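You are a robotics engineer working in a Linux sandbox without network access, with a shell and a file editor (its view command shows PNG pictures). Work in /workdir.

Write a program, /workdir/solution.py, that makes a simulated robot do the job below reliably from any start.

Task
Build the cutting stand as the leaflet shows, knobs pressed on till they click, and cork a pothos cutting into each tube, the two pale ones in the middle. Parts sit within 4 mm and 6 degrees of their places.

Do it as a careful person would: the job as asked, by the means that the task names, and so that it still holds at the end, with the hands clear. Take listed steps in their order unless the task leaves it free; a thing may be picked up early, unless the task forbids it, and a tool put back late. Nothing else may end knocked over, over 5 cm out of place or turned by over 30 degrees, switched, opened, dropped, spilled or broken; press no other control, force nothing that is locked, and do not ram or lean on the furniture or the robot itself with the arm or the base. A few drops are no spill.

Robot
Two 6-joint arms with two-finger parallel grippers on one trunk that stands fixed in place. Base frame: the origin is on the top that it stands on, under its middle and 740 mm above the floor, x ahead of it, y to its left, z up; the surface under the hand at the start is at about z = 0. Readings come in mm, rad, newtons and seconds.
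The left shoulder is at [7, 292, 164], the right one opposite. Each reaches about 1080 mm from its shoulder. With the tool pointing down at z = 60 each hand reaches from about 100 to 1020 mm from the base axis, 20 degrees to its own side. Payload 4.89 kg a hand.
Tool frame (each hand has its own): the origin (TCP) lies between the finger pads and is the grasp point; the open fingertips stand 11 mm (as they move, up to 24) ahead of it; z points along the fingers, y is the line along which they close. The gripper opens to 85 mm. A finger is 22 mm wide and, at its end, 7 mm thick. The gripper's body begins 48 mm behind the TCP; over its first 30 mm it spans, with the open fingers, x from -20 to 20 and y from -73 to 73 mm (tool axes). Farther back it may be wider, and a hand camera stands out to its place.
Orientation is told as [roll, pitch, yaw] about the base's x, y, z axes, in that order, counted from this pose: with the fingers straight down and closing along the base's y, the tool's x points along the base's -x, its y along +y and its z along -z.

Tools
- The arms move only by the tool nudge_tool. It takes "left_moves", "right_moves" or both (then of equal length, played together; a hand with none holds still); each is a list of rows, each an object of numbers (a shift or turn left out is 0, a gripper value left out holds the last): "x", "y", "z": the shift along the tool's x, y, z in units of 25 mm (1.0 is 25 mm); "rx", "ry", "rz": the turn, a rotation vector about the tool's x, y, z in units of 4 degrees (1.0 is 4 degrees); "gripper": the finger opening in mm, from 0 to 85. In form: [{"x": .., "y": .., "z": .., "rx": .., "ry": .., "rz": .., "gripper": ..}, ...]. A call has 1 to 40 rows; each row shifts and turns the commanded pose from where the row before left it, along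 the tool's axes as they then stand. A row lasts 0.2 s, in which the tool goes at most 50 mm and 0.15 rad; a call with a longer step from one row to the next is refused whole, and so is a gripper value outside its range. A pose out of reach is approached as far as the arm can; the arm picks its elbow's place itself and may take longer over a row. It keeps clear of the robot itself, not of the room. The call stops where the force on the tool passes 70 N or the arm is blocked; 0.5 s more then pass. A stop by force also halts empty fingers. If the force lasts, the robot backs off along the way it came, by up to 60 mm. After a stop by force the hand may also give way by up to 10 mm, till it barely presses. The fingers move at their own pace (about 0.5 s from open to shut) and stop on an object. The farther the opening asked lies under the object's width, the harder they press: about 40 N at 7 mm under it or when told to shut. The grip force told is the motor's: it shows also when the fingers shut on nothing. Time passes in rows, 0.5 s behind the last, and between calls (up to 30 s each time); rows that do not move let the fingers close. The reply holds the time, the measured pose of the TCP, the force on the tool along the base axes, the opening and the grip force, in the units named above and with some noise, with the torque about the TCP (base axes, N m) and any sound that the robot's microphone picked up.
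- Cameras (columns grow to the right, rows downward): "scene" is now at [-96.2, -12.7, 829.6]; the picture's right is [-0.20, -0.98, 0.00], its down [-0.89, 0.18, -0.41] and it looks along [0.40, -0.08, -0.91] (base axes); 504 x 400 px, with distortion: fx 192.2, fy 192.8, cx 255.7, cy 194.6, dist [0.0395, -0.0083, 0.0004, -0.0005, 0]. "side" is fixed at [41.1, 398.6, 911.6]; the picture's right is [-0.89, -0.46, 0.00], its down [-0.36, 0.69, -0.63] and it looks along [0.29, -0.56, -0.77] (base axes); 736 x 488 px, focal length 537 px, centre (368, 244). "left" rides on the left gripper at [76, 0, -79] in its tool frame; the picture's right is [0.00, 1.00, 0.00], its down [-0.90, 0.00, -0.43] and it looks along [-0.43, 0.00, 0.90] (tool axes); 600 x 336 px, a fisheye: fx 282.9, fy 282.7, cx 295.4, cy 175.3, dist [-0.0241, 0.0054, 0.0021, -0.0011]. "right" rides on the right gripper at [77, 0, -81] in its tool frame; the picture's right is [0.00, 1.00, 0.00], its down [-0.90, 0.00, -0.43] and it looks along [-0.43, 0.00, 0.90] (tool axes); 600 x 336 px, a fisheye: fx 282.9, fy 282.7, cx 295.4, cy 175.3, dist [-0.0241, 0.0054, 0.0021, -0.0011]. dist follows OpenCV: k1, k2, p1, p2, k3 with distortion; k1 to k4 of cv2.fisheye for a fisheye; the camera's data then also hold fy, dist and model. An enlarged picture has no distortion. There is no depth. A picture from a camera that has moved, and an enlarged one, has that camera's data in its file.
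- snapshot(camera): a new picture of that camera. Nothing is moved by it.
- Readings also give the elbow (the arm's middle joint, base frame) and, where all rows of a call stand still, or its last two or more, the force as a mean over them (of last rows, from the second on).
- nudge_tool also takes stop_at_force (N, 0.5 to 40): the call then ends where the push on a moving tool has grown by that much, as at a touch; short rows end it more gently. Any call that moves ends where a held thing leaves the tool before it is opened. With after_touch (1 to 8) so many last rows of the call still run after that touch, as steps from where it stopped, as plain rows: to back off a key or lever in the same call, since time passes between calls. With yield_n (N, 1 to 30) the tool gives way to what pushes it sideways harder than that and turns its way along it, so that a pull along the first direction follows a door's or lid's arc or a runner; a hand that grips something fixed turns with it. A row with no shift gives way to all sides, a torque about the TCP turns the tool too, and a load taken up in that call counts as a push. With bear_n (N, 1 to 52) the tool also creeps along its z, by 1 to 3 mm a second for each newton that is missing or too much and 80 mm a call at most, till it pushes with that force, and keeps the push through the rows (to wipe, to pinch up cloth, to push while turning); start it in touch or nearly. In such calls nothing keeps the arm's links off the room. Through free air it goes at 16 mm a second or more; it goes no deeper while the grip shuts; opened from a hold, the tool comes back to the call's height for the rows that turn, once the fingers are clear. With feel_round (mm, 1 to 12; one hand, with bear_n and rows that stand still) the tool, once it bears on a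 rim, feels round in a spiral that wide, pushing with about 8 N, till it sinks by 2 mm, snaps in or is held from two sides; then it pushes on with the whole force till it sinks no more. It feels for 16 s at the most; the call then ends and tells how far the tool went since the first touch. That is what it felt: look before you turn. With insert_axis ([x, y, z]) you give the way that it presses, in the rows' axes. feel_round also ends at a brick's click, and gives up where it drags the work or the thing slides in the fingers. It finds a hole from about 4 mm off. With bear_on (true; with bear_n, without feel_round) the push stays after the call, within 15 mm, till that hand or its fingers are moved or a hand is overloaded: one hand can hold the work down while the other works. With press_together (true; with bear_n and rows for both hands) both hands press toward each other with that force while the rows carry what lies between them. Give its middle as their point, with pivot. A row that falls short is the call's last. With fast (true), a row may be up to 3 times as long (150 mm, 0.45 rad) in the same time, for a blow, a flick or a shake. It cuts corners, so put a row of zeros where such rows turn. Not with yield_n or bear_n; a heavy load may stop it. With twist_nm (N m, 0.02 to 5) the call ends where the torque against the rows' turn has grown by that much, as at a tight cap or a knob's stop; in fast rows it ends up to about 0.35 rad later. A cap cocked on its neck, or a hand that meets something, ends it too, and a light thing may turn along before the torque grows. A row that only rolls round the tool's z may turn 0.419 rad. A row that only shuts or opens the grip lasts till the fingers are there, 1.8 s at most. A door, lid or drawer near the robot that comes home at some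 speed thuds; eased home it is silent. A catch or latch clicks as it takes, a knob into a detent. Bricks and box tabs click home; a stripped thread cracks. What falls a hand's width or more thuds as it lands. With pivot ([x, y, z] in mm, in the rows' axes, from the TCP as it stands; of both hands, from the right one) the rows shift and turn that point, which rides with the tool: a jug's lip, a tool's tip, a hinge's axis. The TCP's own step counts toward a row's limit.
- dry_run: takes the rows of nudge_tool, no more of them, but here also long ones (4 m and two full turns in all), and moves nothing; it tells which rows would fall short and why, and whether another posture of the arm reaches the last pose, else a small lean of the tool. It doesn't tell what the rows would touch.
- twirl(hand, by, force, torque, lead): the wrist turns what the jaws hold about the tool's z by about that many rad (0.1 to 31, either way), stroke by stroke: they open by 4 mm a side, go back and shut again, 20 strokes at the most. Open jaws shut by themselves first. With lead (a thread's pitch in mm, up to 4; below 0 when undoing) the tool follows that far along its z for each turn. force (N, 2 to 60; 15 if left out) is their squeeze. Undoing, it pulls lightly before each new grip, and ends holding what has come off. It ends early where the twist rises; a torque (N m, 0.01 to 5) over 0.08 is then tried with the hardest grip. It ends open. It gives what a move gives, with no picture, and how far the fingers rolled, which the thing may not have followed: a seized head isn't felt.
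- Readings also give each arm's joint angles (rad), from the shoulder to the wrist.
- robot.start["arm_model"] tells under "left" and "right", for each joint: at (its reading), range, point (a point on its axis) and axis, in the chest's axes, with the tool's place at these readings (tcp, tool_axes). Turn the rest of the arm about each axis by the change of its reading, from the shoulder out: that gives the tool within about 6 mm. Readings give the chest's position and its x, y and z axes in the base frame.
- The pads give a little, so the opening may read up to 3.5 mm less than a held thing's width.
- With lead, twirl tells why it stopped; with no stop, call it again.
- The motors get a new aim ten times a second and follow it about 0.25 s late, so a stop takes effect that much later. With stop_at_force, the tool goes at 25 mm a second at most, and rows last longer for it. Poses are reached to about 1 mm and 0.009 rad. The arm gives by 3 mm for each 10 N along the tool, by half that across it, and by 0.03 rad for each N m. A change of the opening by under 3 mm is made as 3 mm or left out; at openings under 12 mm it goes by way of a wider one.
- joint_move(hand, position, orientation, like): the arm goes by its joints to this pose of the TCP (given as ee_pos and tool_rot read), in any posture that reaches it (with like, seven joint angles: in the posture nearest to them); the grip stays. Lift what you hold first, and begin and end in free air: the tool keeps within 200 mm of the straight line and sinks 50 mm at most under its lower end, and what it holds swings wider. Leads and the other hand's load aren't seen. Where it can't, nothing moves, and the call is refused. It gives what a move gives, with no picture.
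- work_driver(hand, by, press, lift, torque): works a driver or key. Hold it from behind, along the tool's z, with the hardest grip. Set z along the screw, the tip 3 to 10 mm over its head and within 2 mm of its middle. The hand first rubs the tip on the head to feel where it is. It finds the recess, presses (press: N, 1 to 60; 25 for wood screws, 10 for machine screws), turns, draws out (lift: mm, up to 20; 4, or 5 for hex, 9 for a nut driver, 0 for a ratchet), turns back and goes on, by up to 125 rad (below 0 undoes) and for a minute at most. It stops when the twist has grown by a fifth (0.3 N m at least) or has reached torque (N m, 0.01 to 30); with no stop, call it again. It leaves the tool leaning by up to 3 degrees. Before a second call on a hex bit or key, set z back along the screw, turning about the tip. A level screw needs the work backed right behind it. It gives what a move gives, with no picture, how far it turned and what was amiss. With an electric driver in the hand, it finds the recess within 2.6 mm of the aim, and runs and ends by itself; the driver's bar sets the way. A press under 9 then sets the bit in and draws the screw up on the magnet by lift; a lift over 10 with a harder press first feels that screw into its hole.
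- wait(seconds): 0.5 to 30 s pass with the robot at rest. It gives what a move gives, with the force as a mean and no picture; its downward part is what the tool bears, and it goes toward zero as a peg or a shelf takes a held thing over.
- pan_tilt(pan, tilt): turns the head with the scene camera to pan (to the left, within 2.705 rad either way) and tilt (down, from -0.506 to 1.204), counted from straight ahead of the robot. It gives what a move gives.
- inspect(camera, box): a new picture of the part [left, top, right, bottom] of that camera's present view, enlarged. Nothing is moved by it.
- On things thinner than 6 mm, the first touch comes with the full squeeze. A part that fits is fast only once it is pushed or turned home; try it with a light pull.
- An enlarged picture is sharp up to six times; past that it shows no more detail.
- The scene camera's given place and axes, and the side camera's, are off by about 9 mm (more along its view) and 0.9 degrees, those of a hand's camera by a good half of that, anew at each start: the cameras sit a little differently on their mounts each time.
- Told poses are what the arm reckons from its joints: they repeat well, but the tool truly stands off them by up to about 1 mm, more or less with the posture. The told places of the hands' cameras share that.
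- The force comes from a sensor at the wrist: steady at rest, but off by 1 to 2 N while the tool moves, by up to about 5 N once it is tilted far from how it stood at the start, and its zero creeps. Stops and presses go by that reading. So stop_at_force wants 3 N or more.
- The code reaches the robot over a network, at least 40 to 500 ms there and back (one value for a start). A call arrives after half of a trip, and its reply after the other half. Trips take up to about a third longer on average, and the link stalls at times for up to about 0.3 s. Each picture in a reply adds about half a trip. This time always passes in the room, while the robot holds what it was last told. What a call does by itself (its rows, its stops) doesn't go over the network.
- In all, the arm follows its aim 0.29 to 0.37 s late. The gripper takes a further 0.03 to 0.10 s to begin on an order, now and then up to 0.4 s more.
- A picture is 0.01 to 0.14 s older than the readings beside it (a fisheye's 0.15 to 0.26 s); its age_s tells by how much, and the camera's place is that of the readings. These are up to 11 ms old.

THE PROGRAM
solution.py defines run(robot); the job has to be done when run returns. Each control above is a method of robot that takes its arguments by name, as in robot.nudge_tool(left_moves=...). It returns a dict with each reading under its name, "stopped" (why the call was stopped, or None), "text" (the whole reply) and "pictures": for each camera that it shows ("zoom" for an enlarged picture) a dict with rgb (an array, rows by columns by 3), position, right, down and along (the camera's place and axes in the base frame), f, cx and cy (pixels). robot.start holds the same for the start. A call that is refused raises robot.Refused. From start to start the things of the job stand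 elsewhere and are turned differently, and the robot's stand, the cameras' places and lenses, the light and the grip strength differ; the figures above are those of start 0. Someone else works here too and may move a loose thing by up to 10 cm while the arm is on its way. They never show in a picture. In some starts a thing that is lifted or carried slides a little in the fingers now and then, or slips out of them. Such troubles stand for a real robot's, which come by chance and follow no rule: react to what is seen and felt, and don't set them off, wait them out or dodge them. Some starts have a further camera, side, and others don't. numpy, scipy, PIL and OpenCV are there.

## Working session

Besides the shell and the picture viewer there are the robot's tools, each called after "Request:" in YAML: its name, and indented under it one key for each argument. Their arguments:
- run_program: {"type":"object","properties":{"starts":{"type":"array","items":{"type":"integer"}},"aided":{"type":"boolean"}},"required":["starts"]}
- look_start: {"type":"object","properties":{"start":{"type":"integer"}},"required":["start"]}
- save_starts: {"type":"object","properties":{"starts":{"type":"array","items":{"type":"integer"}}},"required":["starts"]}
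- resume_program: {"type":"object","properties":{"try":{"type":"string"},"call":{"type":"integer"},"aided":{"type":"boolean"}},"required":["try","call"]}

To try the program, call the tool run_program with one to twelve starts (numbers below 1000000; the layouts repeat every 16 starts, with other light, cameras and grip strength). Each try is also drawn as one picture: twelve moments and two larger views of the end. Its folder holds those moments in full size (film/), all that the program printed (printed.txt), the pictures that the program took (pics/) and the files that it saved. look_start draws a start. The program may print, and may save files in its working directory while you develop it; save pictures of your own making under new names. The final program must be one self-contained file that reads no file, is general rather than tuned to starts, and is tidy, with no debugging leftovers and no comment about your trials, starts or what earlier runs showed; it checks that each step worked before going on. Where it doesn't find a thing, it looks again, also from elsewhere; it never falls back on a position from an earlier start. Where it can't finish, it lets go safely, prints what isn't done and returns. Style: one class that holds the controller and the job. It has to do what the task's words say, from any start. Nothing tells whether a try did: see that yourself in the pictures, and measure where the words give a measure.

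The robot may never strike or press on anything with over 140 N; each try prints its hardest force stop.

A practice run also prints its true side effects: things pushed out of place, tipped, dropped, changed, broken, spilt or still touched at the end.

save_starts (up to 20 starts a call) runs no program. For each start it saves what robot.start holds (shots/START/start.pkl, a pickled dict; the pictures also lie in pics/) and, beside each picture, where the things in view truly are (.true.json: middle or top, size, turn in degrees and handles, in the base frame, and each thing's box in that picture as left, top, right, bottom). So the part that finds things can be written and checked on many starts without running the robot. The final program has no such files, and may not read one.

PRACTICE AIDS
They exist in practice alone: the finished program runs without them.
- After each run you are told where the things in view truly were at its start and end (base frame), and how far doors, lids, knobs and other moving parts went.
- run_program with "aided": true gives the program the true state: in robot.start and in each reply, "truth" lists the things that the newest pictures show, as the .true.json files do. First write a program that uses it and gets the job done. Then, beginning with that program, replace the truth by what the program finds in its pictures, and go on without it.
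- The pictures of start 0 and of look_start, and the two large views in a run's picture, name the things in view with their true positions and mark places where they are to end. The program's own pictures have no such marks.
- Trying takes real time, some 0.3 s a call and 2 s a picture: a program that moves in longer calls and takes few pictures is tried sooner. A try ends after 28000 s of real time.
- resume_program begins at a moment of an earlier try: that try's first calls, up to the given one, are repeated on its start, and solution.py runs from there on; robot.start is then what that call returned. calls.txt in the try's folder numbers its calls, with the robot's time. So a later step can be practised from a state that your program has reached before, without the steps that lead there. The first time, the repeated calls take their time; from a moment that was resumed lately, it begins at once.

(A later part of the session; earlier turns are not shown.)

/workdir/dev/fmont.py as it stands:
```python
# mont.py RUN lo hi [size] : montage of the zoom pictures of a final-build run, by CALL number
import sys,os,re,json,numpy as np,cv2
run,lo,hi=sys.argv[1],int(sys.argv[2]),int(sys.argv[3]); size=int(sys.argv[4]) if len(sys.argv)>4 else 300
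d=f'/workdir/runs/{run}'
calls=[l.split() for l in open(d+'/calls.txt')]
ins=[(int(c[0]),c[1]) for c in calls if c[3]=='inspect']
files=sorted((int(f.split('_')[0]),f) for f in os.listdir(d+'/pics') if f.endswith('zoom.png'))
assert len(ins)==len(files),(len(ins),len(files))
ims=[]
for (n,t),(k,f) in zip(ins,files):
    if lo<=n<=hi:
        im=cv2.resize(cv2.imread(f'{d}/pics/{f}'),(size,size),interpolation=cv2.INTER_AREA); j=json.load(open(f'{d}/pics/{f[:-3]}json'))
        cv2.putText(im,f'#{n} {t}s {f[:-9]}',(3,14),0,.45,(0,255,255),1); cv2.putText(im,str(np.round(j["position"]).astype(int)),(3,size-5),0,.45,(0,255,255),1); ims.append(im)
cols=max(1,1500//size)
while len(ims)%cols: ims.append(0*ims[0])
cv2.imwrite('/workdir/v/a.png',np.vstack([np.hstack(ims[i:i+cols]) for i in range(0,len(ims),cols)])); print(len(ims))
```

View /workdir/runs/076_start251/film.png

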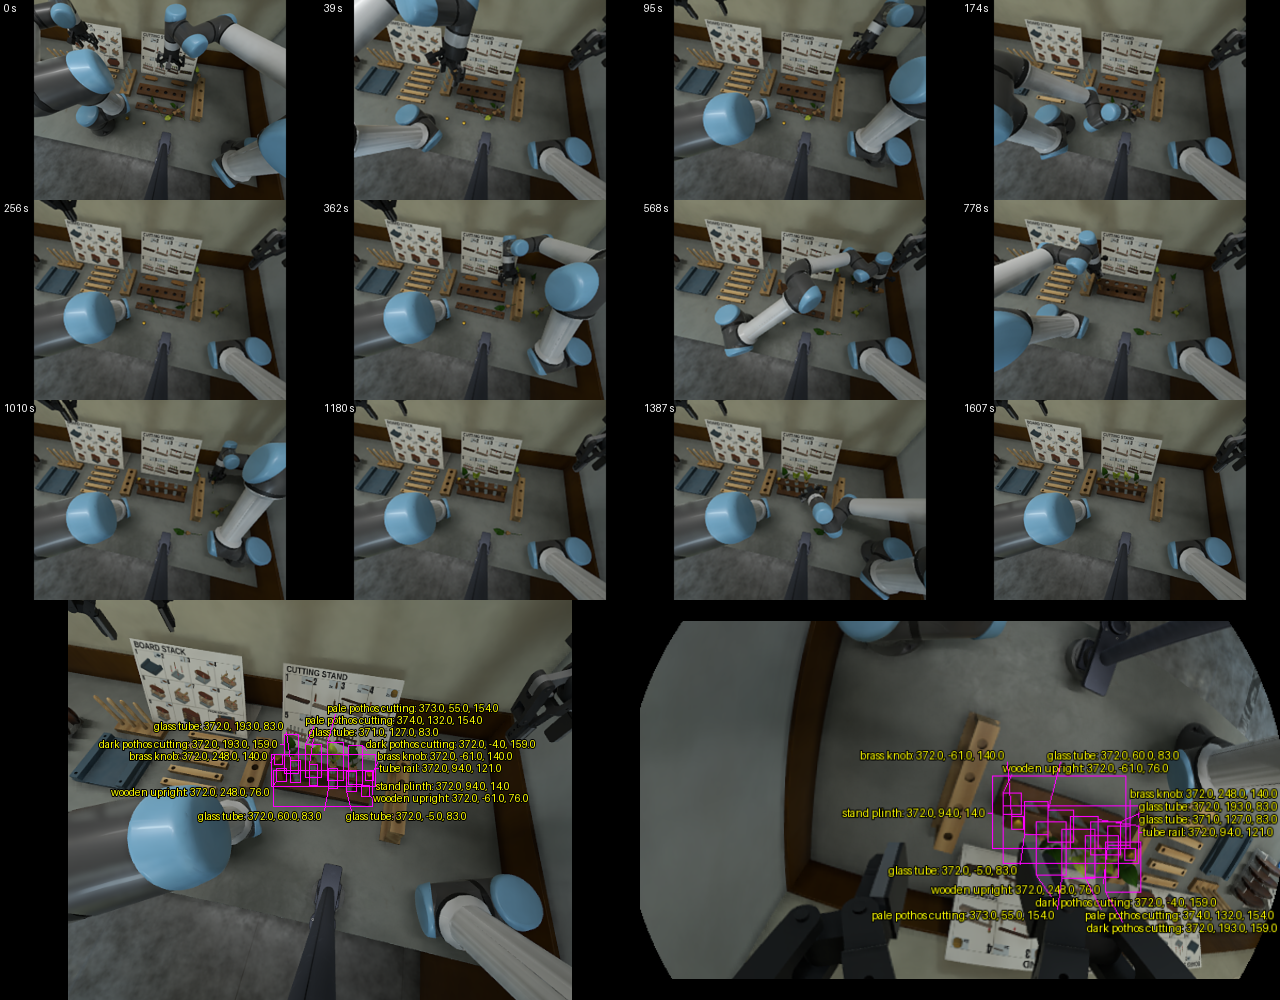

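Request:
run_program:
  starts: [259,260,261,262,263,264]

```text
start 259: the program ran to its end; ended at 1269 s after 507 calls; force stops 0; side effects: none; picture: runs/077_start259/film.png
truly, at the start (base frame, mm): stand plinth middle [351.0, 20.0, 14.0], turned -80.0 degrees; wooden upright middle [495.0, 94.0, 9.0], turned 93.0 degrees; wooden upright middle [479.0, -93.0, 9.0], turned -93.0 degrees; tube rail middle [231.0, 27.0, 8.0], turned -89.0 degrees; glass tube middle [302.0, 292.0, 79.0], turned 107.0 degrees; glass tube middle [356.0, 309.0, 79.0], turned 107.0 degrees; glass tube middle [409.0, 325.0, 79.0], turned 107.0 degrees; glass tube middle [463.0, 342.0, 79.0], turned 107.0 degrees; dark pothos cutting middle [113.0, -241.0, 14.0], turned -83.0 degrees; pale pothos cutting middle [313.0, -220.0, 101.0], turned -175.0 degrees; pale pothos cutting middle [418.0, -340.0, 12.0], turned 124.0 degrees; dark pothos cutting middle [118.0, -124.0, 14.0], turned 104.0 degrees; brass knob middle [179.0, 344.0, 12.0], turned -160.0 degrees; brass knob middle [131.0, 160.0, 12.0], turned 31.0 degrees; board stack leaflet middle [628.0, 610.0, 133.0], turned -90.0 degrees; spacer batten middle [496.0, 530.0, 10.0], turned -180.0 degrees
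truly, at the end (base frame, mm): stand plinth middle [351.0, 20.0, 14.0], turned -80.0 degrees; wooden upright middle [323.0, 172.0, 76.0], turned 101.0 degrees; wooden upright middle [379.0, -133.0, 76.0], turned -80.0 degrees; tube rail middle [351.0, 19.0, 121.0], turned -80.0 degrees; glass tube middle [369.0, -77.0, 83.0], turned 62.0 degrees; glass tube middle [357.0, -12.0, 83.0], turned 55.0 degrees; glass tube middle [345.0, 52.0, 83.0], turned 65.0 degrees; glass tube middle [333.0, 117.0, 83.0], turned 70.0 degrees; dark pothos cutting middle [369.0, -78.0, 159.0], turned 130.0 degrees; pale pothos cutting middle [351.0, -14.0, 154.0], turned -162.0 degrees; pale pothos cutting middle [349.0, 48.0, 154.0], turned -53.0 degrees; dark pothos cutting middle [333.0, 117.0, 159.0], turned 105.0 degrees; brass knob middle [323.0, 172.0, 140.0], turned -177.0 degrees; brass knob middle [379.0, -133.0, 140.0], turned 26.0 degrees
The rail slipped out of the right hand as it was carried.

start 260: the program ran to its end; ended at 1293 s after 508 calls; force stops 0; side effects: none; picture: runs/077_start260/film.png
truly, at the start (base frame, mm): stand plinth middle [346.0, 52.0, 14.0], turned -94.0 degrees; wooden upright middle [457.0, 191.0, 9.0], turned 96.0 degrees; wooden upright middle [471.0, -41.0, 9.0], turned -92.0 degrees; tube rail middle [229.0, 9.0, 8.0], turned -89.0 degrees; glass tube middle [266.0, 348.0, 79.0], turned 88.0 degrees; glass tube middle [322.0, 347.0, 79.0], turned 88.0 degrees; glass tube middle [378.0, 345.0, 79.0], turned 88.0 degrees; glass tube middle [434.0, 343.0, 79.0], turned 88.0 degrees; dark pothos cutting middle [153.0, -123.0, 14.0], turned -133.0 degrees; pale pothos cutting middle [114.0, 23.0, 33.0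], turned 48.0 degrees; pale pothos cutting middle [626.0, -215.0, 12.0], turned -6.0 degrees; dark pothos cutting middle [357.0, -277.0, 21.0], turned -151.0 degrees; brass knob middle [91.0, 25.0, 12.0], turned 49.0 degrees; brass knob middle [88.0, 195.0, 12.0], turned 147.0 degrees; board stack leaflet middle [628.0, 610.0, 133.0], turned -90.0 degrees; cutting holder middle [353.0, -242.0, 51.0], turned -90.0 degrees
truly, at the end (base frame, mm): stand plinth middle [346.0, 52.0, 14.0], turned -94.0 degrees; wooden upright middle [336.0, -103.0, 76.0], turned -94.0 degrees; wooden upright middle [356.0, 206.0, 76.0], turned 86.0 degrees; tube rail middle [345.0, 52.0, 121.0], turned -94.0 degrees; glass tube middle [351.0, 151.0, 83.0], turned 42.0 degrees; glass tube middle [347.0, 85.0, 83.0], turned 42.0 degrees; glass tube middle [343.0, 19.0, 83.0], turned 41.0 degrees; glass tube middle [339.0, -47.0, 83.0], turned 26.0 degrees; dark pothos cutting middle [352.0, 151.0, 159.0], turned 46.0 degrees; pale pothos cutting middle [349.0, 80.0, 154.0], turned -81.0 degrees; pale pothos cutting middle [345.0, 24.0, 154.0], turned 69.0 degrees; dark pothos cutting middle [339.0, -47.0, 159.0], turned -129.0 degrees; brass knob middle [356.0, 207.0, 140.0], turned 30.0 degrees; brass knob middle [336.0, -103.0, 140.0], turned 159.0 degrees

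start 261: the program ran to its end; ended at 1219 s after 479 calls; force stops 0; side effects: none; picture: runs/077_start261/film.png
truly, at the start (base frame, mm): stand plinth middle [359.0, 38.0, 14.0], turned -92.0 degrees; wooden upright middle [457.0, 126.0, 9.0], turned 78.0 degrees; wooden upright middle [468.0, -29.0, 9.0], turned -83.0 degrees; tube rail middle [252.0, 51.0, 8.0], turned -86.0 degrees; glass tube middle [339.0, 330.0, 79.0], turned 93.0 degrees; glass tube middle [395.0, 333.0, 79.0], turned 92.0 degrees; glass tube middle [451.0, 335.0, 79.0], turned 92.0 degrees; glass tube middle [507.0, 338.0, 79.0], turned 92.0 degrees; dark pothos cutting middle [11.0, -146.0, 14.0], turned -74.0 degrees; pale pothos cutting middle [247.0, -229.0, 101.0], turned 168.0 degrees; pale pothos cutting middle [430.0, -387.0, 12.0], turned -166.0 degrees; dark pothos cutting middle [170.0, 20.0, 14.0], turned 29.0 degrees; brass knob middle [191.0, 260.0, 12.0], turned -50.0 degrees; brass knob middle [36.0, 123.0, 12.0], turned 33.0 degrees; cutting holder middle [287.0, -237.0, 51.0], turned -101.0 degrees; cutting stand leaflet middle [608.0, -23.0, 133.0], turned -90.0 degrees
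truly, at the end (base frame, mm): stand plinth middle [359.0, 38.0, 14.0], turned -92.0 degrees; wooden upright middle [365.0, 193.0, 76.0], turned -93.0 degrees; wooden upright middle [353.0, -117.0, 76.0], turned -93.0 degrees; tube rail middle [359.0, 38.0, 121.0], turned -92.0 degrees; glass tube middle [355.0, -61.0, 83.0], turned 43.0 degrees; glass tube middle [357.0, 5.0, 83.0], turned 43.0 degrees; glass tube middle [360.0, 70.0, 83.0], turned 57.0 degrees; glass tube middle [362.0, 138.0, 83.0], turned 58.0 degrees; dark pothos cutting middle [362.0, 138.0, 159.0], turned -130.0 degrees; pale pothos cutting middle [361.0, 65.0, 154.0], turned -78.0 degrees; pale pothos cutting middle [359.0, 0.0, 154.0], turned -66.0 degrees; dark pothos cutting middle [355.0, -61.0, 159.0], turned -58.0 degrees; brass knob middle [365.0, 193.0, 140.0], turned -50.0 degrees; brass knob middle [353.0, -117.0, 140.0], turned 56.0 degrees
The upright slipped out of the left hand as it was carried.
The tube slipped out of the left hand as it was lifted.

start 262: the program ran to its end; ended at 1700 s after 668 calls; force stops 0; side effects: none; picture: runs/077_start262/film.png
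truly, at the start (base frame, mm): stand plinth middle [368.0, -77.0, 14.0], turned -90.0 degrees; wooden upright middle [490.0, 39.0, 9.0], turned 91.0 degrees; wooden upright middle [473.0, -107.0, 9.0], turned -88.0 degrees; tube rail middle [221.0, -21.0, 8.0], turned -83.0 degrees; glass tube middle [312.0, 195.0, 79.0], turned 89.0 degrees; glass tube middle [368.0, 194.0, 79.0], turned 89.0 degrees; glass tube middle [424.0, 193.0, 79.0], turned 89.0 degrees; glass tube middle [480.0, 191.0, 79.0], turned 89.0 degrees; dark pothos cutting middle [153.0, -11.0, 19.0], turned -115.0 degrees; pale pothos cutting middle [358.0, -154.0, 36.0], turned -78.0 degrees; pale pothos cutting middle [483.0, -331.0, 101.0], turned -158.0 degrees; dark pothos cutting middle [192.0, -271.0, 14.0], turned 125.0 degrees; brass knob middle [224.0, 226.0, 12.0], turned -137.0 degrees; brass knob middle [107.0, -109.0, 12.0], turned -120.0 degrees; board stack leaflet middle [628.0, 510.0, 133.0], turned -90.0 degrees; cutting stand leaflet middle [628.0, -60.0, 133.0], turned -90.0 degrees
truly, at the end (base frame, mm): stand plinth middle [368.0, -77.0, 14.0], turned -90.0 degrees; wooden upright middle [367.0, -232.0, 76.0], turned -90.0 degrees; wooden upright middle [369.0, 78.0, 76.0], turned 90.0 degrees; tube rail middle [368.0, -77.0, 121.0], turned 90.0 degrees; glass tube middle [369.0, 23.0, 83.0], turned 75.0 degrees; glass tube middle [368.0, -43.0, 83.0], turned 75.0 degrees; glass tube middle [367.0, -109.0, 83.0], turned 59.0 degrees; glass tube middle [367.0, -176.0, 83.0], turned 44.0 degrees; dark pothos cutting middle [367.0, -176.0, 159.0], turned -131.0 degrees; pale pothos cutting middle [367.0, -37.0, 154.0], turned 97.0 degrees; pale pothos cutting middle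 [370.0, -105.0, 154.0], turned 63.0 degrees; dark pothos cutting middle [369.0, 23.0, 159.0], turned 155.0 degrees; brass knob middle [367.0, -232.0, 140.0], turned -171.0 degrees; brass knob middle [369.0, 78.0, 140.0], turned 6.0 degrees
The knob slipped out of the right hand as it was lifted.

start 263: the program ran to its end; ended at 1384 s after 587 calls; force stops 0; side effects: none; picture: runs/077_start263/film.png
truly, at the start (base frame, mm): stand plinth middle [335.0, 19.0, 14.0], turned -87.0 degrees; wooden upright middle [467.0, 133.0, 9.0], turned 87.0 degrees; wooden upright middle [467.0, -56.0, 9.0], turned -96.0 degrees; tube rail middle [168.0, 72.0, 8.0], turned 102.0 degrees; glass tube middle [304.0, 277.0, 79.0], turned 93.0 degrees; glass tube middle [360.0, 280.0, 79.0], turned 93.0 degrees; glass tube middle [416.0, 283.0, 79.0], turned 93.0 degrees; glass tube middle [472.0, 286.0, 79.0], turned 93.0 degrees; dark pothos cutting middle [123.0, 87.0, 19.0], turned -114.0 degrees; pale pothos cutting middle [201.0, -110.0, 28.0], turned -103.0 degrees; pale pothos cutting middle [404.0, -233.0, 101.0], turned -156.0 degrees; dark pothos cutting middle [448.0, -341.0, 14.0], turned 128.0 degrees; brass knob middle [186.0, 358.0, 12.0], turned 96.0 degrees; brass knob middle [240.0, 355.0, 12.0], turned -135.0 degrees; cutting stand leaflet middle [624.0, 34.0, 133.0], turned -91.0 degrees; spacer batten middle [439.0, 530.0, 10.0], turned -180.0 degrees
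truly, at the end (base frame, mm): stand plinth middle [335.0, 19.0, 14.0], turned -87.0 degrees; wooden upright middle [344.0, -135.0, 76.0], turned -86.0 degrees; wooden upright middle [325.0, 174.0, 76.0], turned 93.0 degrees; tube rail middle [335.0, 19.0, 121.0], turned 94.0 degrees; glass tube middle [340.0, -78.0, 83.0], turned 48.0 degrees; glass tube middle [337.0, -14.0, 83.0], turned 41.0 degrees; glass tube middle [332.0, 52.0, 83.0], turned 63.0 degrees; glass tube middle [329.0, 119.0, 83.0], turned 63.0 degrees; dark pothos cutting middle [341.0, -78.0, 159.0], turned -151.0 degrees; pale pothos cutting middle [328.0, 48.0, 154.0], turned -136.0 degrees; pale pothos cutting middle [342.0, -15.0, 154.0], turned -17.0 degrees; dark pothos cutting middle [329.0, 119.0, 159.0], turned 127.0 degrees; brass knob middle [325.0, 174.0, 140.0], turned 99.0 degrees; brass knob middle [344.0, -135.0, 140.0], turned 169.0 degrees
The upright slipped out of the left hand as it was lifted.
The tube slipped out of the left hand as it was lifted.

start 264: the program ran to its end; ended at 1676 s after 614 calls; force stops 0; side effects: none; picture: runs/077_start264/film.png
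truly, at the start (base frame, mm): stand plinth middle [379.0, -82.0, 14.0], turned -90.0 degrees; wooden upright middle [481.0, 23.0, 9.0], turned 99.0 degrees; wooden upright middle [473.0, -133.0, 9.0], turned -37.0 degrees; tube rail middle [216.0, -67.0, 8.0], turned -89.0 degrees; glass tube middle [228.0, 232.0, 79.0], turned 76.0 degrees; glass tube middle [282.0, 218.0, 79.0], turned 76.0 degrees; glass tube middle [336.0, 204.0, 79.0], turned 76.0 degrees; glass tube middle [391.0, 190.0, 79.0], turned 76.0 degrees; dark pothos cutting middle [214.0, -256.0, 14.0], turned -105.0 degrees; pale pothos cutting middle [183.0, -204.0, 16.0], turned -71.0 degrees; pale pothos cutting middle [527.0, -217.0, 19.0], turned -9.0 degrees; dark pothos cutting middle [218.0, -166.0, 23.0], turned -100.0 degrees; brass knob middle [277.0, 4.0, 12.0], turned -34.0 degrees; brass knob middle [152.0, 294.0, 12.0], turned 142.0 degrees; cutting stand leaflet middle [629.0, -32.0, 133.0], turned -89.0 degrees; cutting holder middle [340.0, -317.0, 51.0], turned -90.0 degrees
truly, at the end (base frame, mm): stand plinth middle [379.0, -82.0, 14.0], turned -90.0 degrees; wooden upright middle [380.0, -236.0, 76.0], turned -90.0 degrees; wooden upright middle [379.0, 73.0, 76.0], turned 90.0 degrees; tube rail middle [379.0, -82.0, 121.0], turned -90.0 degrees; glass tube middle [378.0, 18.0, 83.0], turned 61.0 degrees; glass tube middle [378.0, -49.0, 83.0], turned 46.0 degrees; glass tube middle [379.0, -116.0, 83.0], turned 46.0 degrees; glass tube middle [380.0, -181.0, 83.0], turned 45.0 degrees; dark pothos cutting middle [379.0, 18.0, 159.0], turned -110.0 degrees; pale pothos cutting middle [379.0, -44.0, 154.0], turned 93.0 degrees; pale pothos cutting middle [374.0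, -118.0, 154.0], turned -151.0 degrees; dark pothos cutting middle [380.0, -181.0, 159.0], turned -145.0 degrees; brass knob middle [380.0, -236.0, 140.0], turned -76.0 degrees; brass knob middle [379.0, 73.0, 140.0], turned 128.0 degrees
The left hand was stopped short of the cutting, and backs off.
The left hand was stopped short of the cutting, and backs off.
The right hand was stopped short of the cutting, and backs off.
```

Request:
run_program:
  starts: [265,266,268,269,270,271]

```text
start 265: the program ran to its end; ended at 1077 s after 465 calls; force stops 0; side effects: none; picture: runs/078_start265/film.png
truly, at the start (base frame, mm): stand plinth middle [327.0, -16.0, 14.0], turned -93.0 degrees; wooden upright middle [441.0, 92.0, 9.0], turned 87.0 degrees; wooden upright middle [430.0, -99.0, 9.0], turned -90.0 degrees; tube rail middle [180.0, -23.0, 8.0], turned -81.0 degrees; glass tube middle [244.0, 247.0, 79.0], turned 83.0 degrees; glass tube middle [300.0, 239.0, 79.0], turned 83.0 degrees; glass tube middle [355.0, 232.0, 79.0], turned 83.0 degrees; glass tube middle [411.0, 225.0, 79.0], turned 83.0 degrees; dark pothos cutting middle [296.0, -382.0, 14.0], turned -85.0 degrees; pale pothos cutting middle [275.0, -257.0, 101.0], turned 179.0 degrees; pale pothos cutting middle [395.0, -347.0, 12.0], turned -103.0 degrees; dark pothos cutting middle [387.0, -408.0, 14.0], turned 61.0 degrees; brass knob middle [95.0, -108.0, 12.0], turned -138.0 degrees; brass knob middle [97.0, 224.0, 12.0], turned -49.0 degrees; cutting stand leaflet middle [583.0, 6.0, 133.0], turned -91.0 degrees; cutting holder middle [316.0, -257.0, 51.0], turned -90.0 degrees
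truly, at the end (base frame, mm): stand plinth middle [327.0, -16.0, 14.0], turned -93.0 degrees; wooden upright middle [319.0, -171.0, 76.0], turned -93.0 degrees; wooden upright middle [336.0, 138.0, 76.0], turned 87.0 degrees; tube rail middle [328.0, -16.0, 121.0], turned -93.0 degrees; glass tube middle [333.0, 83.0, 83.0], turned 57.0 degrees; glass tube middle [329.0, 16.0, 83.0], turned 57.0 degrees; glass tube middle [325.0, -49.0, 83.0], turned 42.0 degrees; glass tube middle [323.0, -115.0, 83.0], turned 42.0 degrees; dark pothos cutting middle [333.0, 83.0, 159.0], turned -38.0 degrees; pale pothos cutting middle [320.0, -46.0, 154.0], turned 150.0 degrees; pale pothos cutting middle [332.0, 21.0, 154.0], turned 72.0 degrees; dark pothos cutting middle [323.0, -116.0, 159.0], turned -120.0 degrees; brass knob middle [319.0, -171.0, 140.0], turned -171.0 degrees; brass knob middle [336.0, 138.0, 140.0], turned -36.0 degrees

start 266: the program ran to its end; ended at 1074 s after 489 calls; force stops 0; side effects: none; picture: runs/078_start266/film.png
truly, at the start (base frame, mm): stand plinth middle [354.0, -77.0, 14.0], turned -99.0 degrees; wooden upright middle [469.0, 33.0, 9.0], turned 90.0 degrees; wooden upright middle [469.0, -153.0, 9.0], turned -90.0 degrees; tube rail middle [229.0, -70.0, 8.0], turned -89.0 degrees; glass tube middle [232.0, 187.0, 79.0], turned 98.0 degrees; glass tube middle [287.0, 194.0, 79.0], turned 98.0 degrees; glass tube middle [343.0, 202.0, 79.0], turned 98.0 degrees; glass tube middle [398.0, 209.0, 79.0], turned 98.0 degrees; dark pothos cutting middle [167.0, -154.0, 19.0], turned -46.0 degrees; pale pothos cutting middle [145.0, -140.0, 20.0], turned 38.0 degrees; pale pothos cutting middle [453.0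, -483.0, 12.0], turned 167.0 degrees; dark pothos cutting middle [601.0, -250.0, 16.0], turned 140.0 degrees; brass knob middle [84.0, 203.0, 12.0], turned -26.0 degrees; brass knob middle [113.0, -50.0, 12.0], turned 47.0 degrees; cutting stand leaflet middle [620.0, -32.0, 133.0], turned -94.0 degrees; cutting holder middle [354.0, -320.0, 51.0], turned -90.0 degrees
truly, at the end (base frame, mm): stand plinth middle [354.0, -77.0, 14.0], turned -99.0 degrees; wooden upright middle [378.0, 76.0, 76.0], turned 81.0 degrees; wooden upright middle [330.0, -230.0, 76.0], turned -99.0 degrees; tube rail middle [354.0, -77.0, 121.0], turned -99.0 degrees; glass tube middle [338.0, -174.0, 83.0], turned 51.0 degrees; glass tube middle [348.0, -109.0, 83.0], turned 66.0 degrees; glass tube middle [358.0, -45.0, 83.0], turned 65.0 degrees; glass tube middle [369.0, 20.0, 83.0], turned 81.0 degrees; dark pothos cutting middle [370.0, 20.0, 159.0], turned 135.0 degrees; pale pothos cutting middle [347.0, -115.0, 154.0], turned -102.0 degrees; pale pothos cutting middle [360.0, -50.0, 154.0], turned -71.0 degrees; dark pothos cutting middle [338.0, -175.0, 159.0], turned -159.0 degrees; brass knob middle [330.0, -230.0, 140.0], turned -65.0 degrees; brass knob middle [378.0, 76.0, 140.0], turned 83.0 degrees

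start 268: the program ran to its end; ended at 1581 s after 569 calls; force stops 0; side effects: none; picture: runs/078_start268/film.png
truly, at the start (base frame, mm): stand plinth middle [345.0, -44.0, 14.0], turned -95.0 degrees; wooden upright middle [468.0, 42.0, 9.0], turned 96.0 degrees; wooden upright middle [469.0, -172.0, 9.0], turned -64.0 degrees; tube rail middle [234.0, -68.0, 8.0], turned -90.0 degrees; glass tube middle [331.0, 212.0, 79.0], turned 90.0 degrees; glass tube middle [387.0, 212.0, 79.0], turned 90.0 degrees; glass tube middle [443.0, 212.0, 79.0], turned 90.0 degrees; glass tube middle [499.0, 211.0, 79.0], turned 90.0 degrees; dark pothos cutting middle [424.0, -254.0, 62.0], turned -161.0 degrees; pale pothos cutting middle [75.0, -183.0, 19.0], turned -28.0 degrees; pale pothos cutting middle [541.0, -330.0, 19.0], turned -152.0 degrees; dark pothos cutting middle [344.0, -397.0, 69.0], turned -98.0 degrees; brass knob middle [64.0, 207.0, 12.0], turned 18.0 degrees; brass knob middle [158.0, 91.0, 12.0], turned -15.0 degrees; board stack leaflet middle [628.0, 510.0, 133.0], turned -90.0 degrees; cutting stand leaflet middle [639.0, -53.0, 133.0], turned -90.0 degrees
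truly, at the end (base frame, mm): stand plinth middle [345.0, -44.0, 14.0], turned -95.0 degrees; wooden upright middle [359.0, 111.0, 76.0], turned 85.0 degrees; wooden upright middle [332.0, -198.0, 76.0], turned -95.0 degrees; tube rail middle [345.0, -44.0, 121.0], turned -95.0 degrees; glass tube middle [337.0, -143.0, 83.0], turned 54.0 degrees; glass tube middle [342.0, -77.0, 83.0], turned 55.0 degrees; glass tube middle [348.0, -11.0, 83.0], turned 55.0 degrees; glass tube middle [353.0, 55.0, 83.0], turned 70.0 degrees; dark pothos cutting middle [337.0, -142.0, 159.0], turned -157.0 degrees; pale pothos cutting middle [342.0, -10.0, 154.0], turned 168.0 degrees; pale pothos cutting middle [336.0, -77.0, 154.0], turned -179.0 degrees; dark pothos cutting middle [353.0, 56.0, 159.0], turned -53.0 degrees; brass knob middle [359.0, 111.0, 140.0], turned 42.0 degrees; brass knob middle [332.0, -198.0, 140.0], turned -21.0 degrees

start 269: the program ran to its end; ended at 1321 s after 500 calls; force stops 0; side effects: none; picture: runs/078_start269/film.png
truly, at the start (base frame, mm): stand plinth middle [372.0, -70.0, 14.0], turned -92.0 degrees; wooden upright middle [475.0, 84.0, 9.0], turned 100.0 degrees; wooden upright middle [477.0, -167.0, 9.0], turned -84.0 degrees; tube rail middle [155.0, -49.0, 8.0], turned -93.0 degrees; glass tube middle [291.0, 235.0, 79.0], turned 81.0 degrees; glass tube middle [346.0, 226.0, 79.0], turned 81.0 degrees; glass tube middle [402.0, 218.0, 79.0], turned 81.0 degrees; glass tube middle [457.0, 210.0, 79.0], turned 81.0 degrees; dark pothos cutting middle [278.0, -260.0, 14.0], turned 1.0 degrees; pale pothos cutting middle [299.0, -220.0, 12.0], turned -157.0 degrees; pale pothos cutting middle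 [533.0, -478.0, 12.0], turned 140.0 degrees; dark pothos cutting middle [297.0, -124.0, 28.0], turned -140.0 degrees; brass knob middle [110.0, 194.0, 12.0], turned -125.0 degrees; brass knob middle [193.0, 187.0, 12.0], turned -117.0 degrees; cutting holder middle [459.0, -346.0, 51.0], turned -97.0 degrees; board stack leaflet middle [628.0, 510.0, 133.0], turned -90.0 degrees
truly, at the end (base frame, mm): stand plinth middle [372.0, -70.0, 14.0], turned -92.0 degrees; wooden upright middle [367.0, -225.0, 76.0], turned -92.0 degrees; wooden upright middle [377.0, 85.0, 76.0], turned 88.0 degrees; tube rail middle [373.0, -70.0, 121.0], turned -92.0 degrees; glass tube middle [375.0, 28.0, 83.0], turned 57.0 degrees; glass tube middle [374.0, -38.0, 83.0], turned 58.0 degrees; glass tube middle [371.0, -103.0, 83.0], turned 58.0 degrees; glass tube middle [369.0, -169.0, 83.0], turned 60.0 degrees; dark pothos cutting middle [369.0, -169.0, 159.0], turned -160.0 degrees; pale pothos cutting middle [376.0, -105.0, 154.0], turned -20.0 degrees; pale pothos cutting middle [376.0, -42.0, 154.0], turned -65.0 degrees; dark pothos cutting middle [375.0, 29.0, 159.0], turned -103.0 degrees; brass knob middle [377.0, 85.0, 140.0], turned -112.0 degrees; brass knob middle [367.0, -225.0, 140.0], turned -135.0 degrees

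start 270: the program ran to its end; ended at 1176 s after 462 calls; force stops 0; side effects: none; picture: runs/078_start270/film.png
truly, at the start (base frame, mm): stand plinth middle [304.0, 103.0, 14.0], turned 89.0 degrees; wooden upright middle [417.0, 169.0, 9.0], turned 89.0 degrees; wooden upright middle [409.0, -47.0, 9.0], turned -139.0 degrees; tube rail middle [136.0, 94.0, 8.0], turned -81.0 degrees; glass tube middle [252.0, 343.0, 79.0], turned 105.0 degrees; glass tube middle [306.0, 357.0, 79.0], turned 105.0 degrees; glass tube middle [360.0, 372.0, 79.0], turned 105.0 degrees; glass tube middle [414.0, 386.0, 79.0], turned 105.0 degrees; dark pothos cutting middle [189.0, -20.0, 32.0], turned 122.0 degrees; pale pothos cutting middle [174.0, -268.0, 11.0], turned 78.0 degrees; pale pothos cutting middle [420.0, -157.0, 9.0], turned 83.0 degrees; dark pothos cutting middle [271.0, -310.0, 14.0], turned -85.0 degrees; brass knob middle [146.0, 309.0, 12.0], turned -103.0 degrees; brass knob middle [-60.0, 310.0, 12.0], turned -149.0 degrees; spacer batten middle [389.0, 580.0, 10.0], turned -180.0 degrees; spacer batten middle [446.0, 580.0, 10.0], turned -180.0 degrees
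truly, at the end (base frame, mm): stand plinth middle [304.0, 103.0, 14.0], turned 89.0 degrees; wooden upright middle [303.0, -51.0, 76.0], turned -91.0 degrees; wooden upright middle [305.0, 258.0, 76.0], turned 90.0 degrees; tube rail middle [304.0, 103.0, 121.0], turned 90.0 degrees; glass tube middle [276.0, 426.0, 79.0], turned 83.0 degrees; glass tube middle [327.0, 417.0, 79.0], turned 84.0 degrees; glass tube middle [383.0, 411.0, 79.0], turned 84.0 degrees; glass tube middle [439.0, 406.0, 79.0], turned 84.0 degrees; dark pothos cutting middle [517.0, -260.0, 14.0], turned 97.0 degrees; pale pothos cutting middle [174.0, -268.0, 11.0], turned 78.0 degrees; pale pothos cutting middle [420.0, -157.0, 9.0], turned 83.0 degrees; dark pothos cutting middle [271.0, -310.0, 14.0], turned -85.0 degrees; brass knob middle [305.0, 258.0, 140.0], turned -74.0 degrees; brass knob middle [303.0, -52.0, 140.0], turned 151.0 degrees; tube holder middle [355.0, 414.0, 21.0], turned -96.0 degrees; spacer batten middle [446.0, 580.0, 10.0], turned -180.0 degrees
The rail slipped out of the right hand as it was carried.
Not done: the tube, -99 mm from the plinth's middle.
Not done: the tube, -33 mm from the plinth's middle.
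Not done: the tube, 33 mm from the plinth's middle.
Not done: the tube, 99 mm from the plinth's middle.
Not done: the dark cutting, 99 mm from the plinth's middle.
Not done: the pale cutting, 33 mm from the plinth's middle.
Not done: the pale cutting, -33 mm from the plinth's middle.
Not done: the dark cutting, -99 mm from the plinth's middle.

start 271: the program ran to its end; ended at 1623 s after 563 calls; force stops 0; side effects: none; picture: runs/078_start271/film.png
truly, at the start (base frame, mm): stand plinth middle [352.0, -82.0, 14.0], turned -89.0 degrees; wooden upright middle [475.0, 66.0, 9.0], turned 94.0 degrees; wooden upright middle [443.0, -175.0, 9.0], turned -90.0 degrees; tube rail middle [229.0, -70.0, 8.0], turned -89.0 degrees; glass tube middle [271.0, 194.0, 79.0], turned 92.0 degrees; glass tube middle [326.0, 196.0, 79.0], turned 92.0 degrees; glass tube middle [382.0, 198.0, 79.0], turned 92.0 degrees; glass tube middle [438.0, 200.0, 79.0], turned 92.0 degrees; dark pothos cutting middle [267.0, -374.0, 14.0], turned -80.0 degrees; pale pothos cutting middle [81.0, -196.0, 19.0], turned -53.0 degrees; pale pothos cutting middle [486.0, -278.0, 19.0], turned 163.0 degrees; dark pothos cutting middle [183.0, -191.0, 14.0], turned 33.0 degrees; brass knob middle [202.0, 209.0, 12.0], turned -133.0 degrees; brass knob middle [86.0, -4.0, 12.0], turned 174.0 degrees; tube holder middle [354.0, 197.0, 21.0], turned -88.0 degrees; spacer batten middle [496.0, 430.0, 10.0], turned -180.0 degrees
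truly, at the end (base frame, mm): stand plinth middle [352.0, -82.0, 14.0], turned -89.0 degrees; wooden upright middle [353.0, -237.0, 76.0], turned -89.0 degrees; wooden upright middle [351.0, 73.0, 76.0], turned 90.0 degrees; tube rail middle [353.0, -82.0, 121.0], turned -89.0 degrees; glass tube middle [354.0, -181.0, 83.0], turned 46.0 degrees; glass tube middle [353.0, -115.0, 83.0], turned 60.0 degrees; glass tube middle [352.0, -50.0, 83.0], turned 61.0 degrees; glass tube middle [352.0, 18.0, 83.0], turned 61.0 degrees; dark pothos cutting middle [353.0, -182.0, 159.0], turned 57.0 degrees; pale pothos cutting middle [348.0, -52.0, 154.0], turned -153.0 degrees; pale pothos cutting middle [352.0, -109.0, 154.0], turned 88.0 degrees; dark pothos cutting middle [352.0, 18.0, 159.0], turned -21.0 degrees; brass knob middle [353.0, -237.0, 140.0], turned -163.0 degrees; brass knob middle [351.0, 73.0, 140.0], turned 145.0 degrees
```

```bash
cd /workdir; awk '$1>=200{printf "%s%s ", ($4=="inspect"?"I":"n"), ($1%10==0? "[" $1 ":" int($2) "]":"")}' runs/078_start270/calls.txt; python dev/fmont.py 078_start270 235 345 214; grep -n "def locate" -A22 dev/p4_find.py; grep -n "def matches" -A32 dev/p4_find.py;  grep -n "def fit_part" -A16 dev/p4_find.py; grep -n "def fixture" -A16 dev/p3_parts.py; cat dev/pfake.py
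```

```text
n[200:516] n I n n n n n n n n[210:550] I n n I n I n n I n[220:584] I n I n n I n n I n[230:621] I n n I n I n I n I[240:645] n I n I n I n I n I[250:670] n I n I n I n I n I[260:698] n I n I n I n I n n[270:721] I n n n n I n n n n[280:737] n n n n n n n n n I[290:756] n I n I n n n I n n[300:788] n n n n n I n I n I[310:807] n I n I n I n n I n[320:830] n n n I n n n n n n[330:847] n n n n n n n I n I[340:867] n n I n n n n n n n[350:893] I n I n n I n I n I[360:921] n I n I n I n I n I[370:945] n I n I n I n I n I[380:968] n I n I n I n I n n[390:992] I n n n n n n n I n[400:1010] I n I n I n I n I n[410:1031] I n I n I n I n n I[420:1060] n I n I n n I n n n[430:1082] n n n n I n I n I n[440:1102] I n I n n I n n I n[450:1137] n I n n I n n I n n[460:1171] I n 35
68:def locate(shape, views, count=1, heights=(0,), **search):
69-    """The best fitting poses of the shape, as (share of its edges that agree, pose), best first."""
70-    found = [T for z in heights for score, T in matches(shape, views, height=z, count=count + 3, **search) if score > 0.12]
71-    # The tall sides of the rack and the holder blur their matches, so their edges are also sought from farther off.
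72-    wide = [(), (28,)] if shape.tint == "pine" else [()]
73-    return distinct(shape, [fit_part(shape, T, views, (*first, 14, 8, 4, 2.5))[::-1] for T in found for first in wide])
74-
75-
76-def distinct(shape, found):
77-    kept = []
78-    for score, T in sorted(found, key=lambda match: -match[0]):
79-        if all(np.linalg.norm(middle_of(shape, T) - middle_of(shape, better)) > 22 for _, better in kept):
80-            kept.append((score, T))
81-    return kept
82-
83-
84-def directions(count):
85-    """Unit vectors spread evenly over the sphere."""
86-    z = 1 - (2 * np.arange(count) + 1) / count
87-    a = np.arange(count) * np.pi * (3 - np.sqrt(5))
88-    return np.column_stack([np.sqrt(1 - z * z) * np.cos(a), np.sqrt(1 - z * z) * np.sin(a), z])
89-
90-
27:def matches(shape, views, area=TABLE, turns=None, height=0.0, count=1):
28-    """The poses in which the shape best explains its colour in the views, as (score, pose), best first."""
29-    found = []
30-    for rest in shape.rests:
31-        probe = rest.probe
32-        extent = np.linalg.norm(probe[:, :2], axis=1).max()
33-        margin = int(extent / CELL) + 1
34-        wider = [(low - margin * CELL, high + margin * CELL) for low, high in area]
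35-        maps = {z: tint_at(views, shape.tint, ground(wider, z + height))[0].astype(np.float32) for z in set(probe[:, 2])}
36-        step = min(np.degrees(5 / extent), 10)
37-        best, best_turn = -np.ones(next(iter(maps.values())).shape), 0
38-        for degrees in np.arange(*((0, rest.period) if turns is None else turns), step):
39-            cells = np.round(probe[:, :2] @ turn(Z, degrees)[:2, :2].T / CELL).astype(int) + margin
40-            score = 0
41-            for z, colour in maps.items():
42-                level = probe[:, 2] == z
43-                kernel = np.bincount(cells[level] @ (2 * margin + 1, 1), probe[level, 3], (2 * margin + 1) ** 2)
44-                score = score + cv2.filter2D(colour, -1, kernel.reshape(2 * margin + 1, -1), borderType=cv2.BORDER_CONSTANT)
45-            best, best_turn = np.maximum(best, score), np.where(score > best, degrees, best_turn)
46-        best, best_turn = best[margin:-margin, margin:-margin], best_turn[margin:-margin, margin:-margin]
47-        peaks = np.argwhere(best == ndimage.maximum_filter(best, 9))
48-        for i, j in sorted(peaks, key=lambda at: -best[tuple(at)])[:4 * count]:
49-            T = flat_pose(area[0][0] + CELL * i, area[1][0] + CELL * j, height, best_turn[i, j]) @ rest.pose
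50-            found.append((float(best[i, j]), T))
51-    return distinct(shape, found)[:count]
52-
53-
54-def middle_of(shape, T):
55-    return carry(T, (shape.solids[0].min(0) + shape.solids[0].max(0)) / 2) if hasattr(shape, "solids") else T[:3, 3]
56-
57-
58-def fit_part(shape, T, views, reaches=(8, 4, 2)):
59-    """As fit, for a thing that stands on the top; a loose part that doesn't fit so may rest on something else."""
58:def fit_part(shape, T, views, reaches=(8, 4, 2)):
59-    """As fit, for a thing that stands on the top; a loose part that doesn't fit so may rest on something else."""
60-    T, share = fit(shape, T, views, ON_TOP, reaches, firmness=1.5)
61-    if 0.1 < share < 0.75 and any(shape is part for part in (UPRIGHT, RAIL, KNOB)):
62-        raised, better = fit(shape, T, views, FREE[:, :3] if shape is KNOB else FREE, (14, 10, 6, 4, 2.5), firmness=0.5)
63-        if better > share + 0.15 and carry(raised, np.vstack(shape.solids))[:, 2].min() > -3:
64-            return raised, better
65-    return T, share
66-
67-
68-def locate(shape, views, count=1, heights=(0,), **search):
69-    """The best fitting poses of the shape, as (share of its edges that agree, pose), best first."""
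70-    found = [T for z in heights for score, T in matches(shape, views, height=z, count=count + 3, **search) if score > 0.12]
71-    # The tall sides of the rack and the holder blur their matches, so their edges are also sought from farther off.
72-    wide = [(), (28,)] if shape.tint == "pine" else [()]
73-    return distinct(shape, [fit_part(shape, T, views, (*first, 14, 8, 4, 2.5))[::-1] for T in found for first in wide])
74-
30:def fixture(boards, posts=()):
31-    """A thing of pine that stands on the top. It is sought by the upper face of each of its level boards."""
32-    probe = np.vstack([stencil([solid], solid[:, 2].max()) for solid in boards]) / (1, 1, 1, len(boards))
33-    return SimpleNamespace(tint="pine", solids=[*boards, *posts],
34-                           rests=[SimpleNamespace(pose=np.eye(4), period=180, probe=probe)])
35-
36-
37-def loose(colour, solids, rests):
38-    """A small part, with the ways it can lie: (turn, height of its origin, degrees after which it looks the same)."""
39-    ways = []
40-    for axes, height, period in rests:
41-        T = pose(height * Z, axes)
42-        lying = [carry(T, solid) for solid in solids]
43-        ways.append(SimpleNamespace(pose=T, period=period, probe=stencil(lying, 0.7 * np.vstack(lying)[:, 2].max())))
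44-    return SimpleNamespace(tint=colour, solids=solids, rests=ways)
45-
46-
# kinematic robot that feeds the saved pictures of a final-build run (nearest camera place)
from fake import Fake
class PFake(Fake):
    def __init__(s,start,run):
        Fake.__init__(s,start); s.n=0; s.k=0
        s.files=sorted(glob.glob(f'/workdir/runs/{run}/pics/*_zoom.png'),key=lambda f:int(os.path.basename(f).split('_')[0]))
    def nudge_tool(s,**k):
        st=Fake.nudge_tool(s,**k); st['stopped']=None; st['text']=''; s.n+=1; return st
    def inspect(s,camera,box):
        f=s.files[s.k]; s.k+=1; s.n+=1; j=json.load(open(f[:-3]+'json')); j['rgb']=cv2.imread(f)[...,::-1].copy()
        d=np.linalg.norm((s.job.tool(camera)@s.job.mount[camera])[:3,3]-j['position'])
        print('   pic',s.n,camera,round(d))
        if d>15: raise End('diverged')
        return {'pictures':{'zoom':j}}
```

View /workdir/v/a.png

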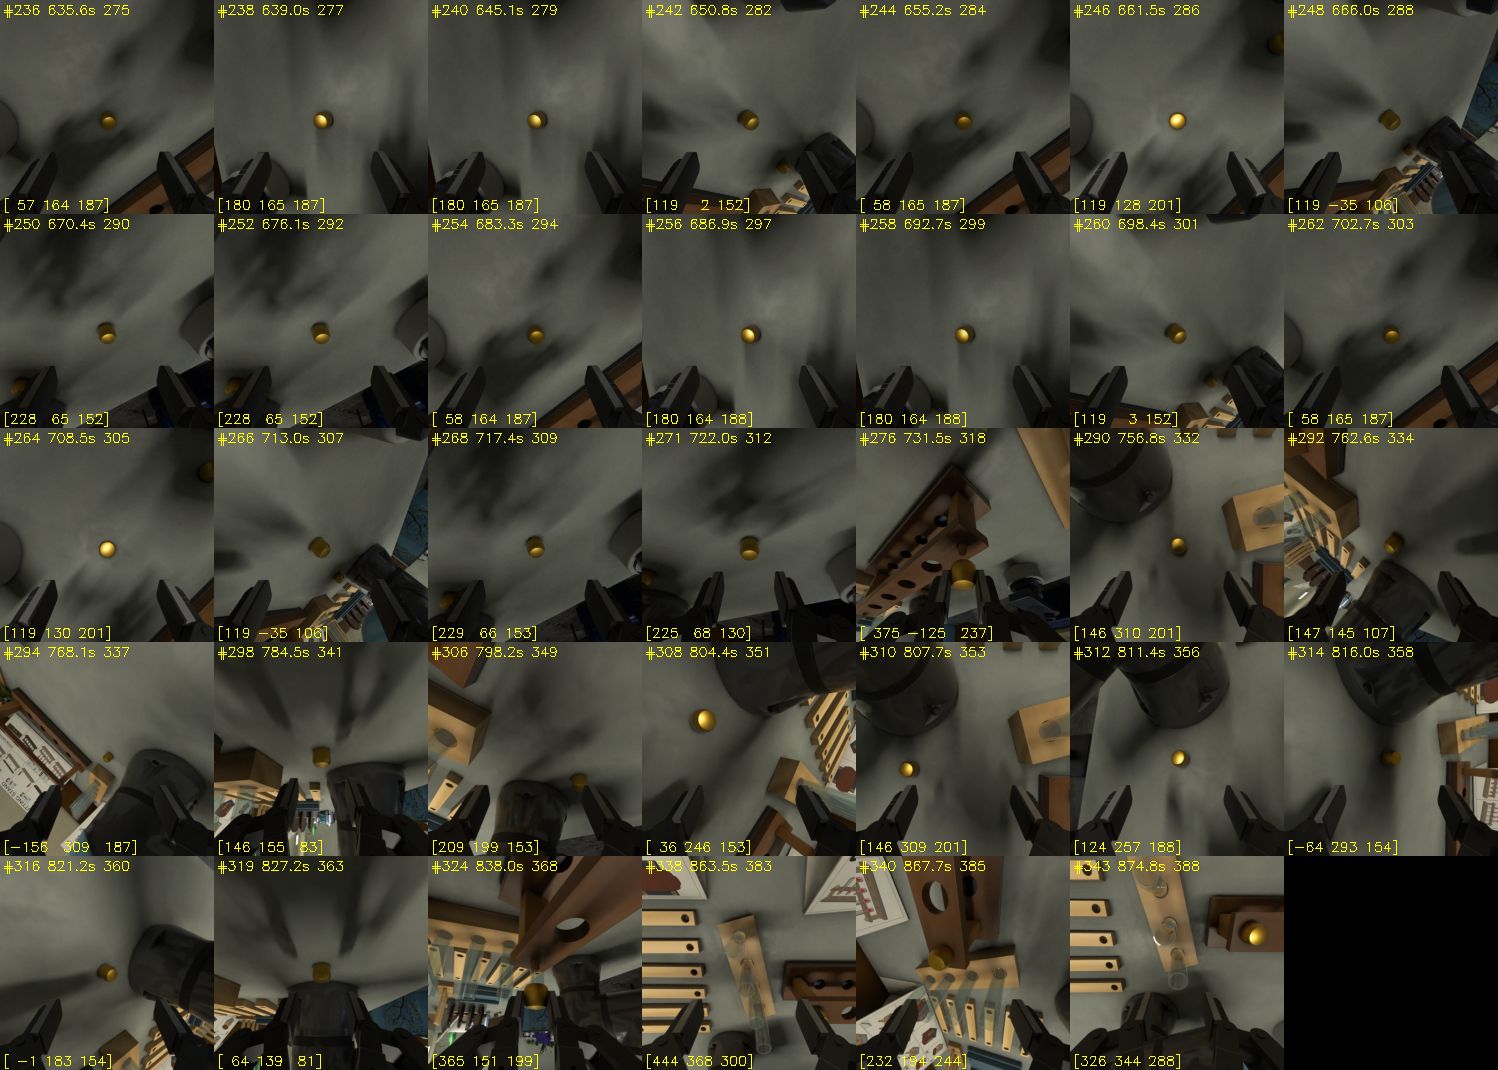

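Request:
save_starts:
  starts: [270,235]

```text
shots/270: start.pkl, pics/000_scene.true.json, pics/000_right.true.json, pics/000_left.true.json, pics/000_side.true.json
shots/235: start.pkl, pics/000_scene.true.json, pics/000_right.true.json, pics/000_left.true.json, pics/000_side.true.json
```

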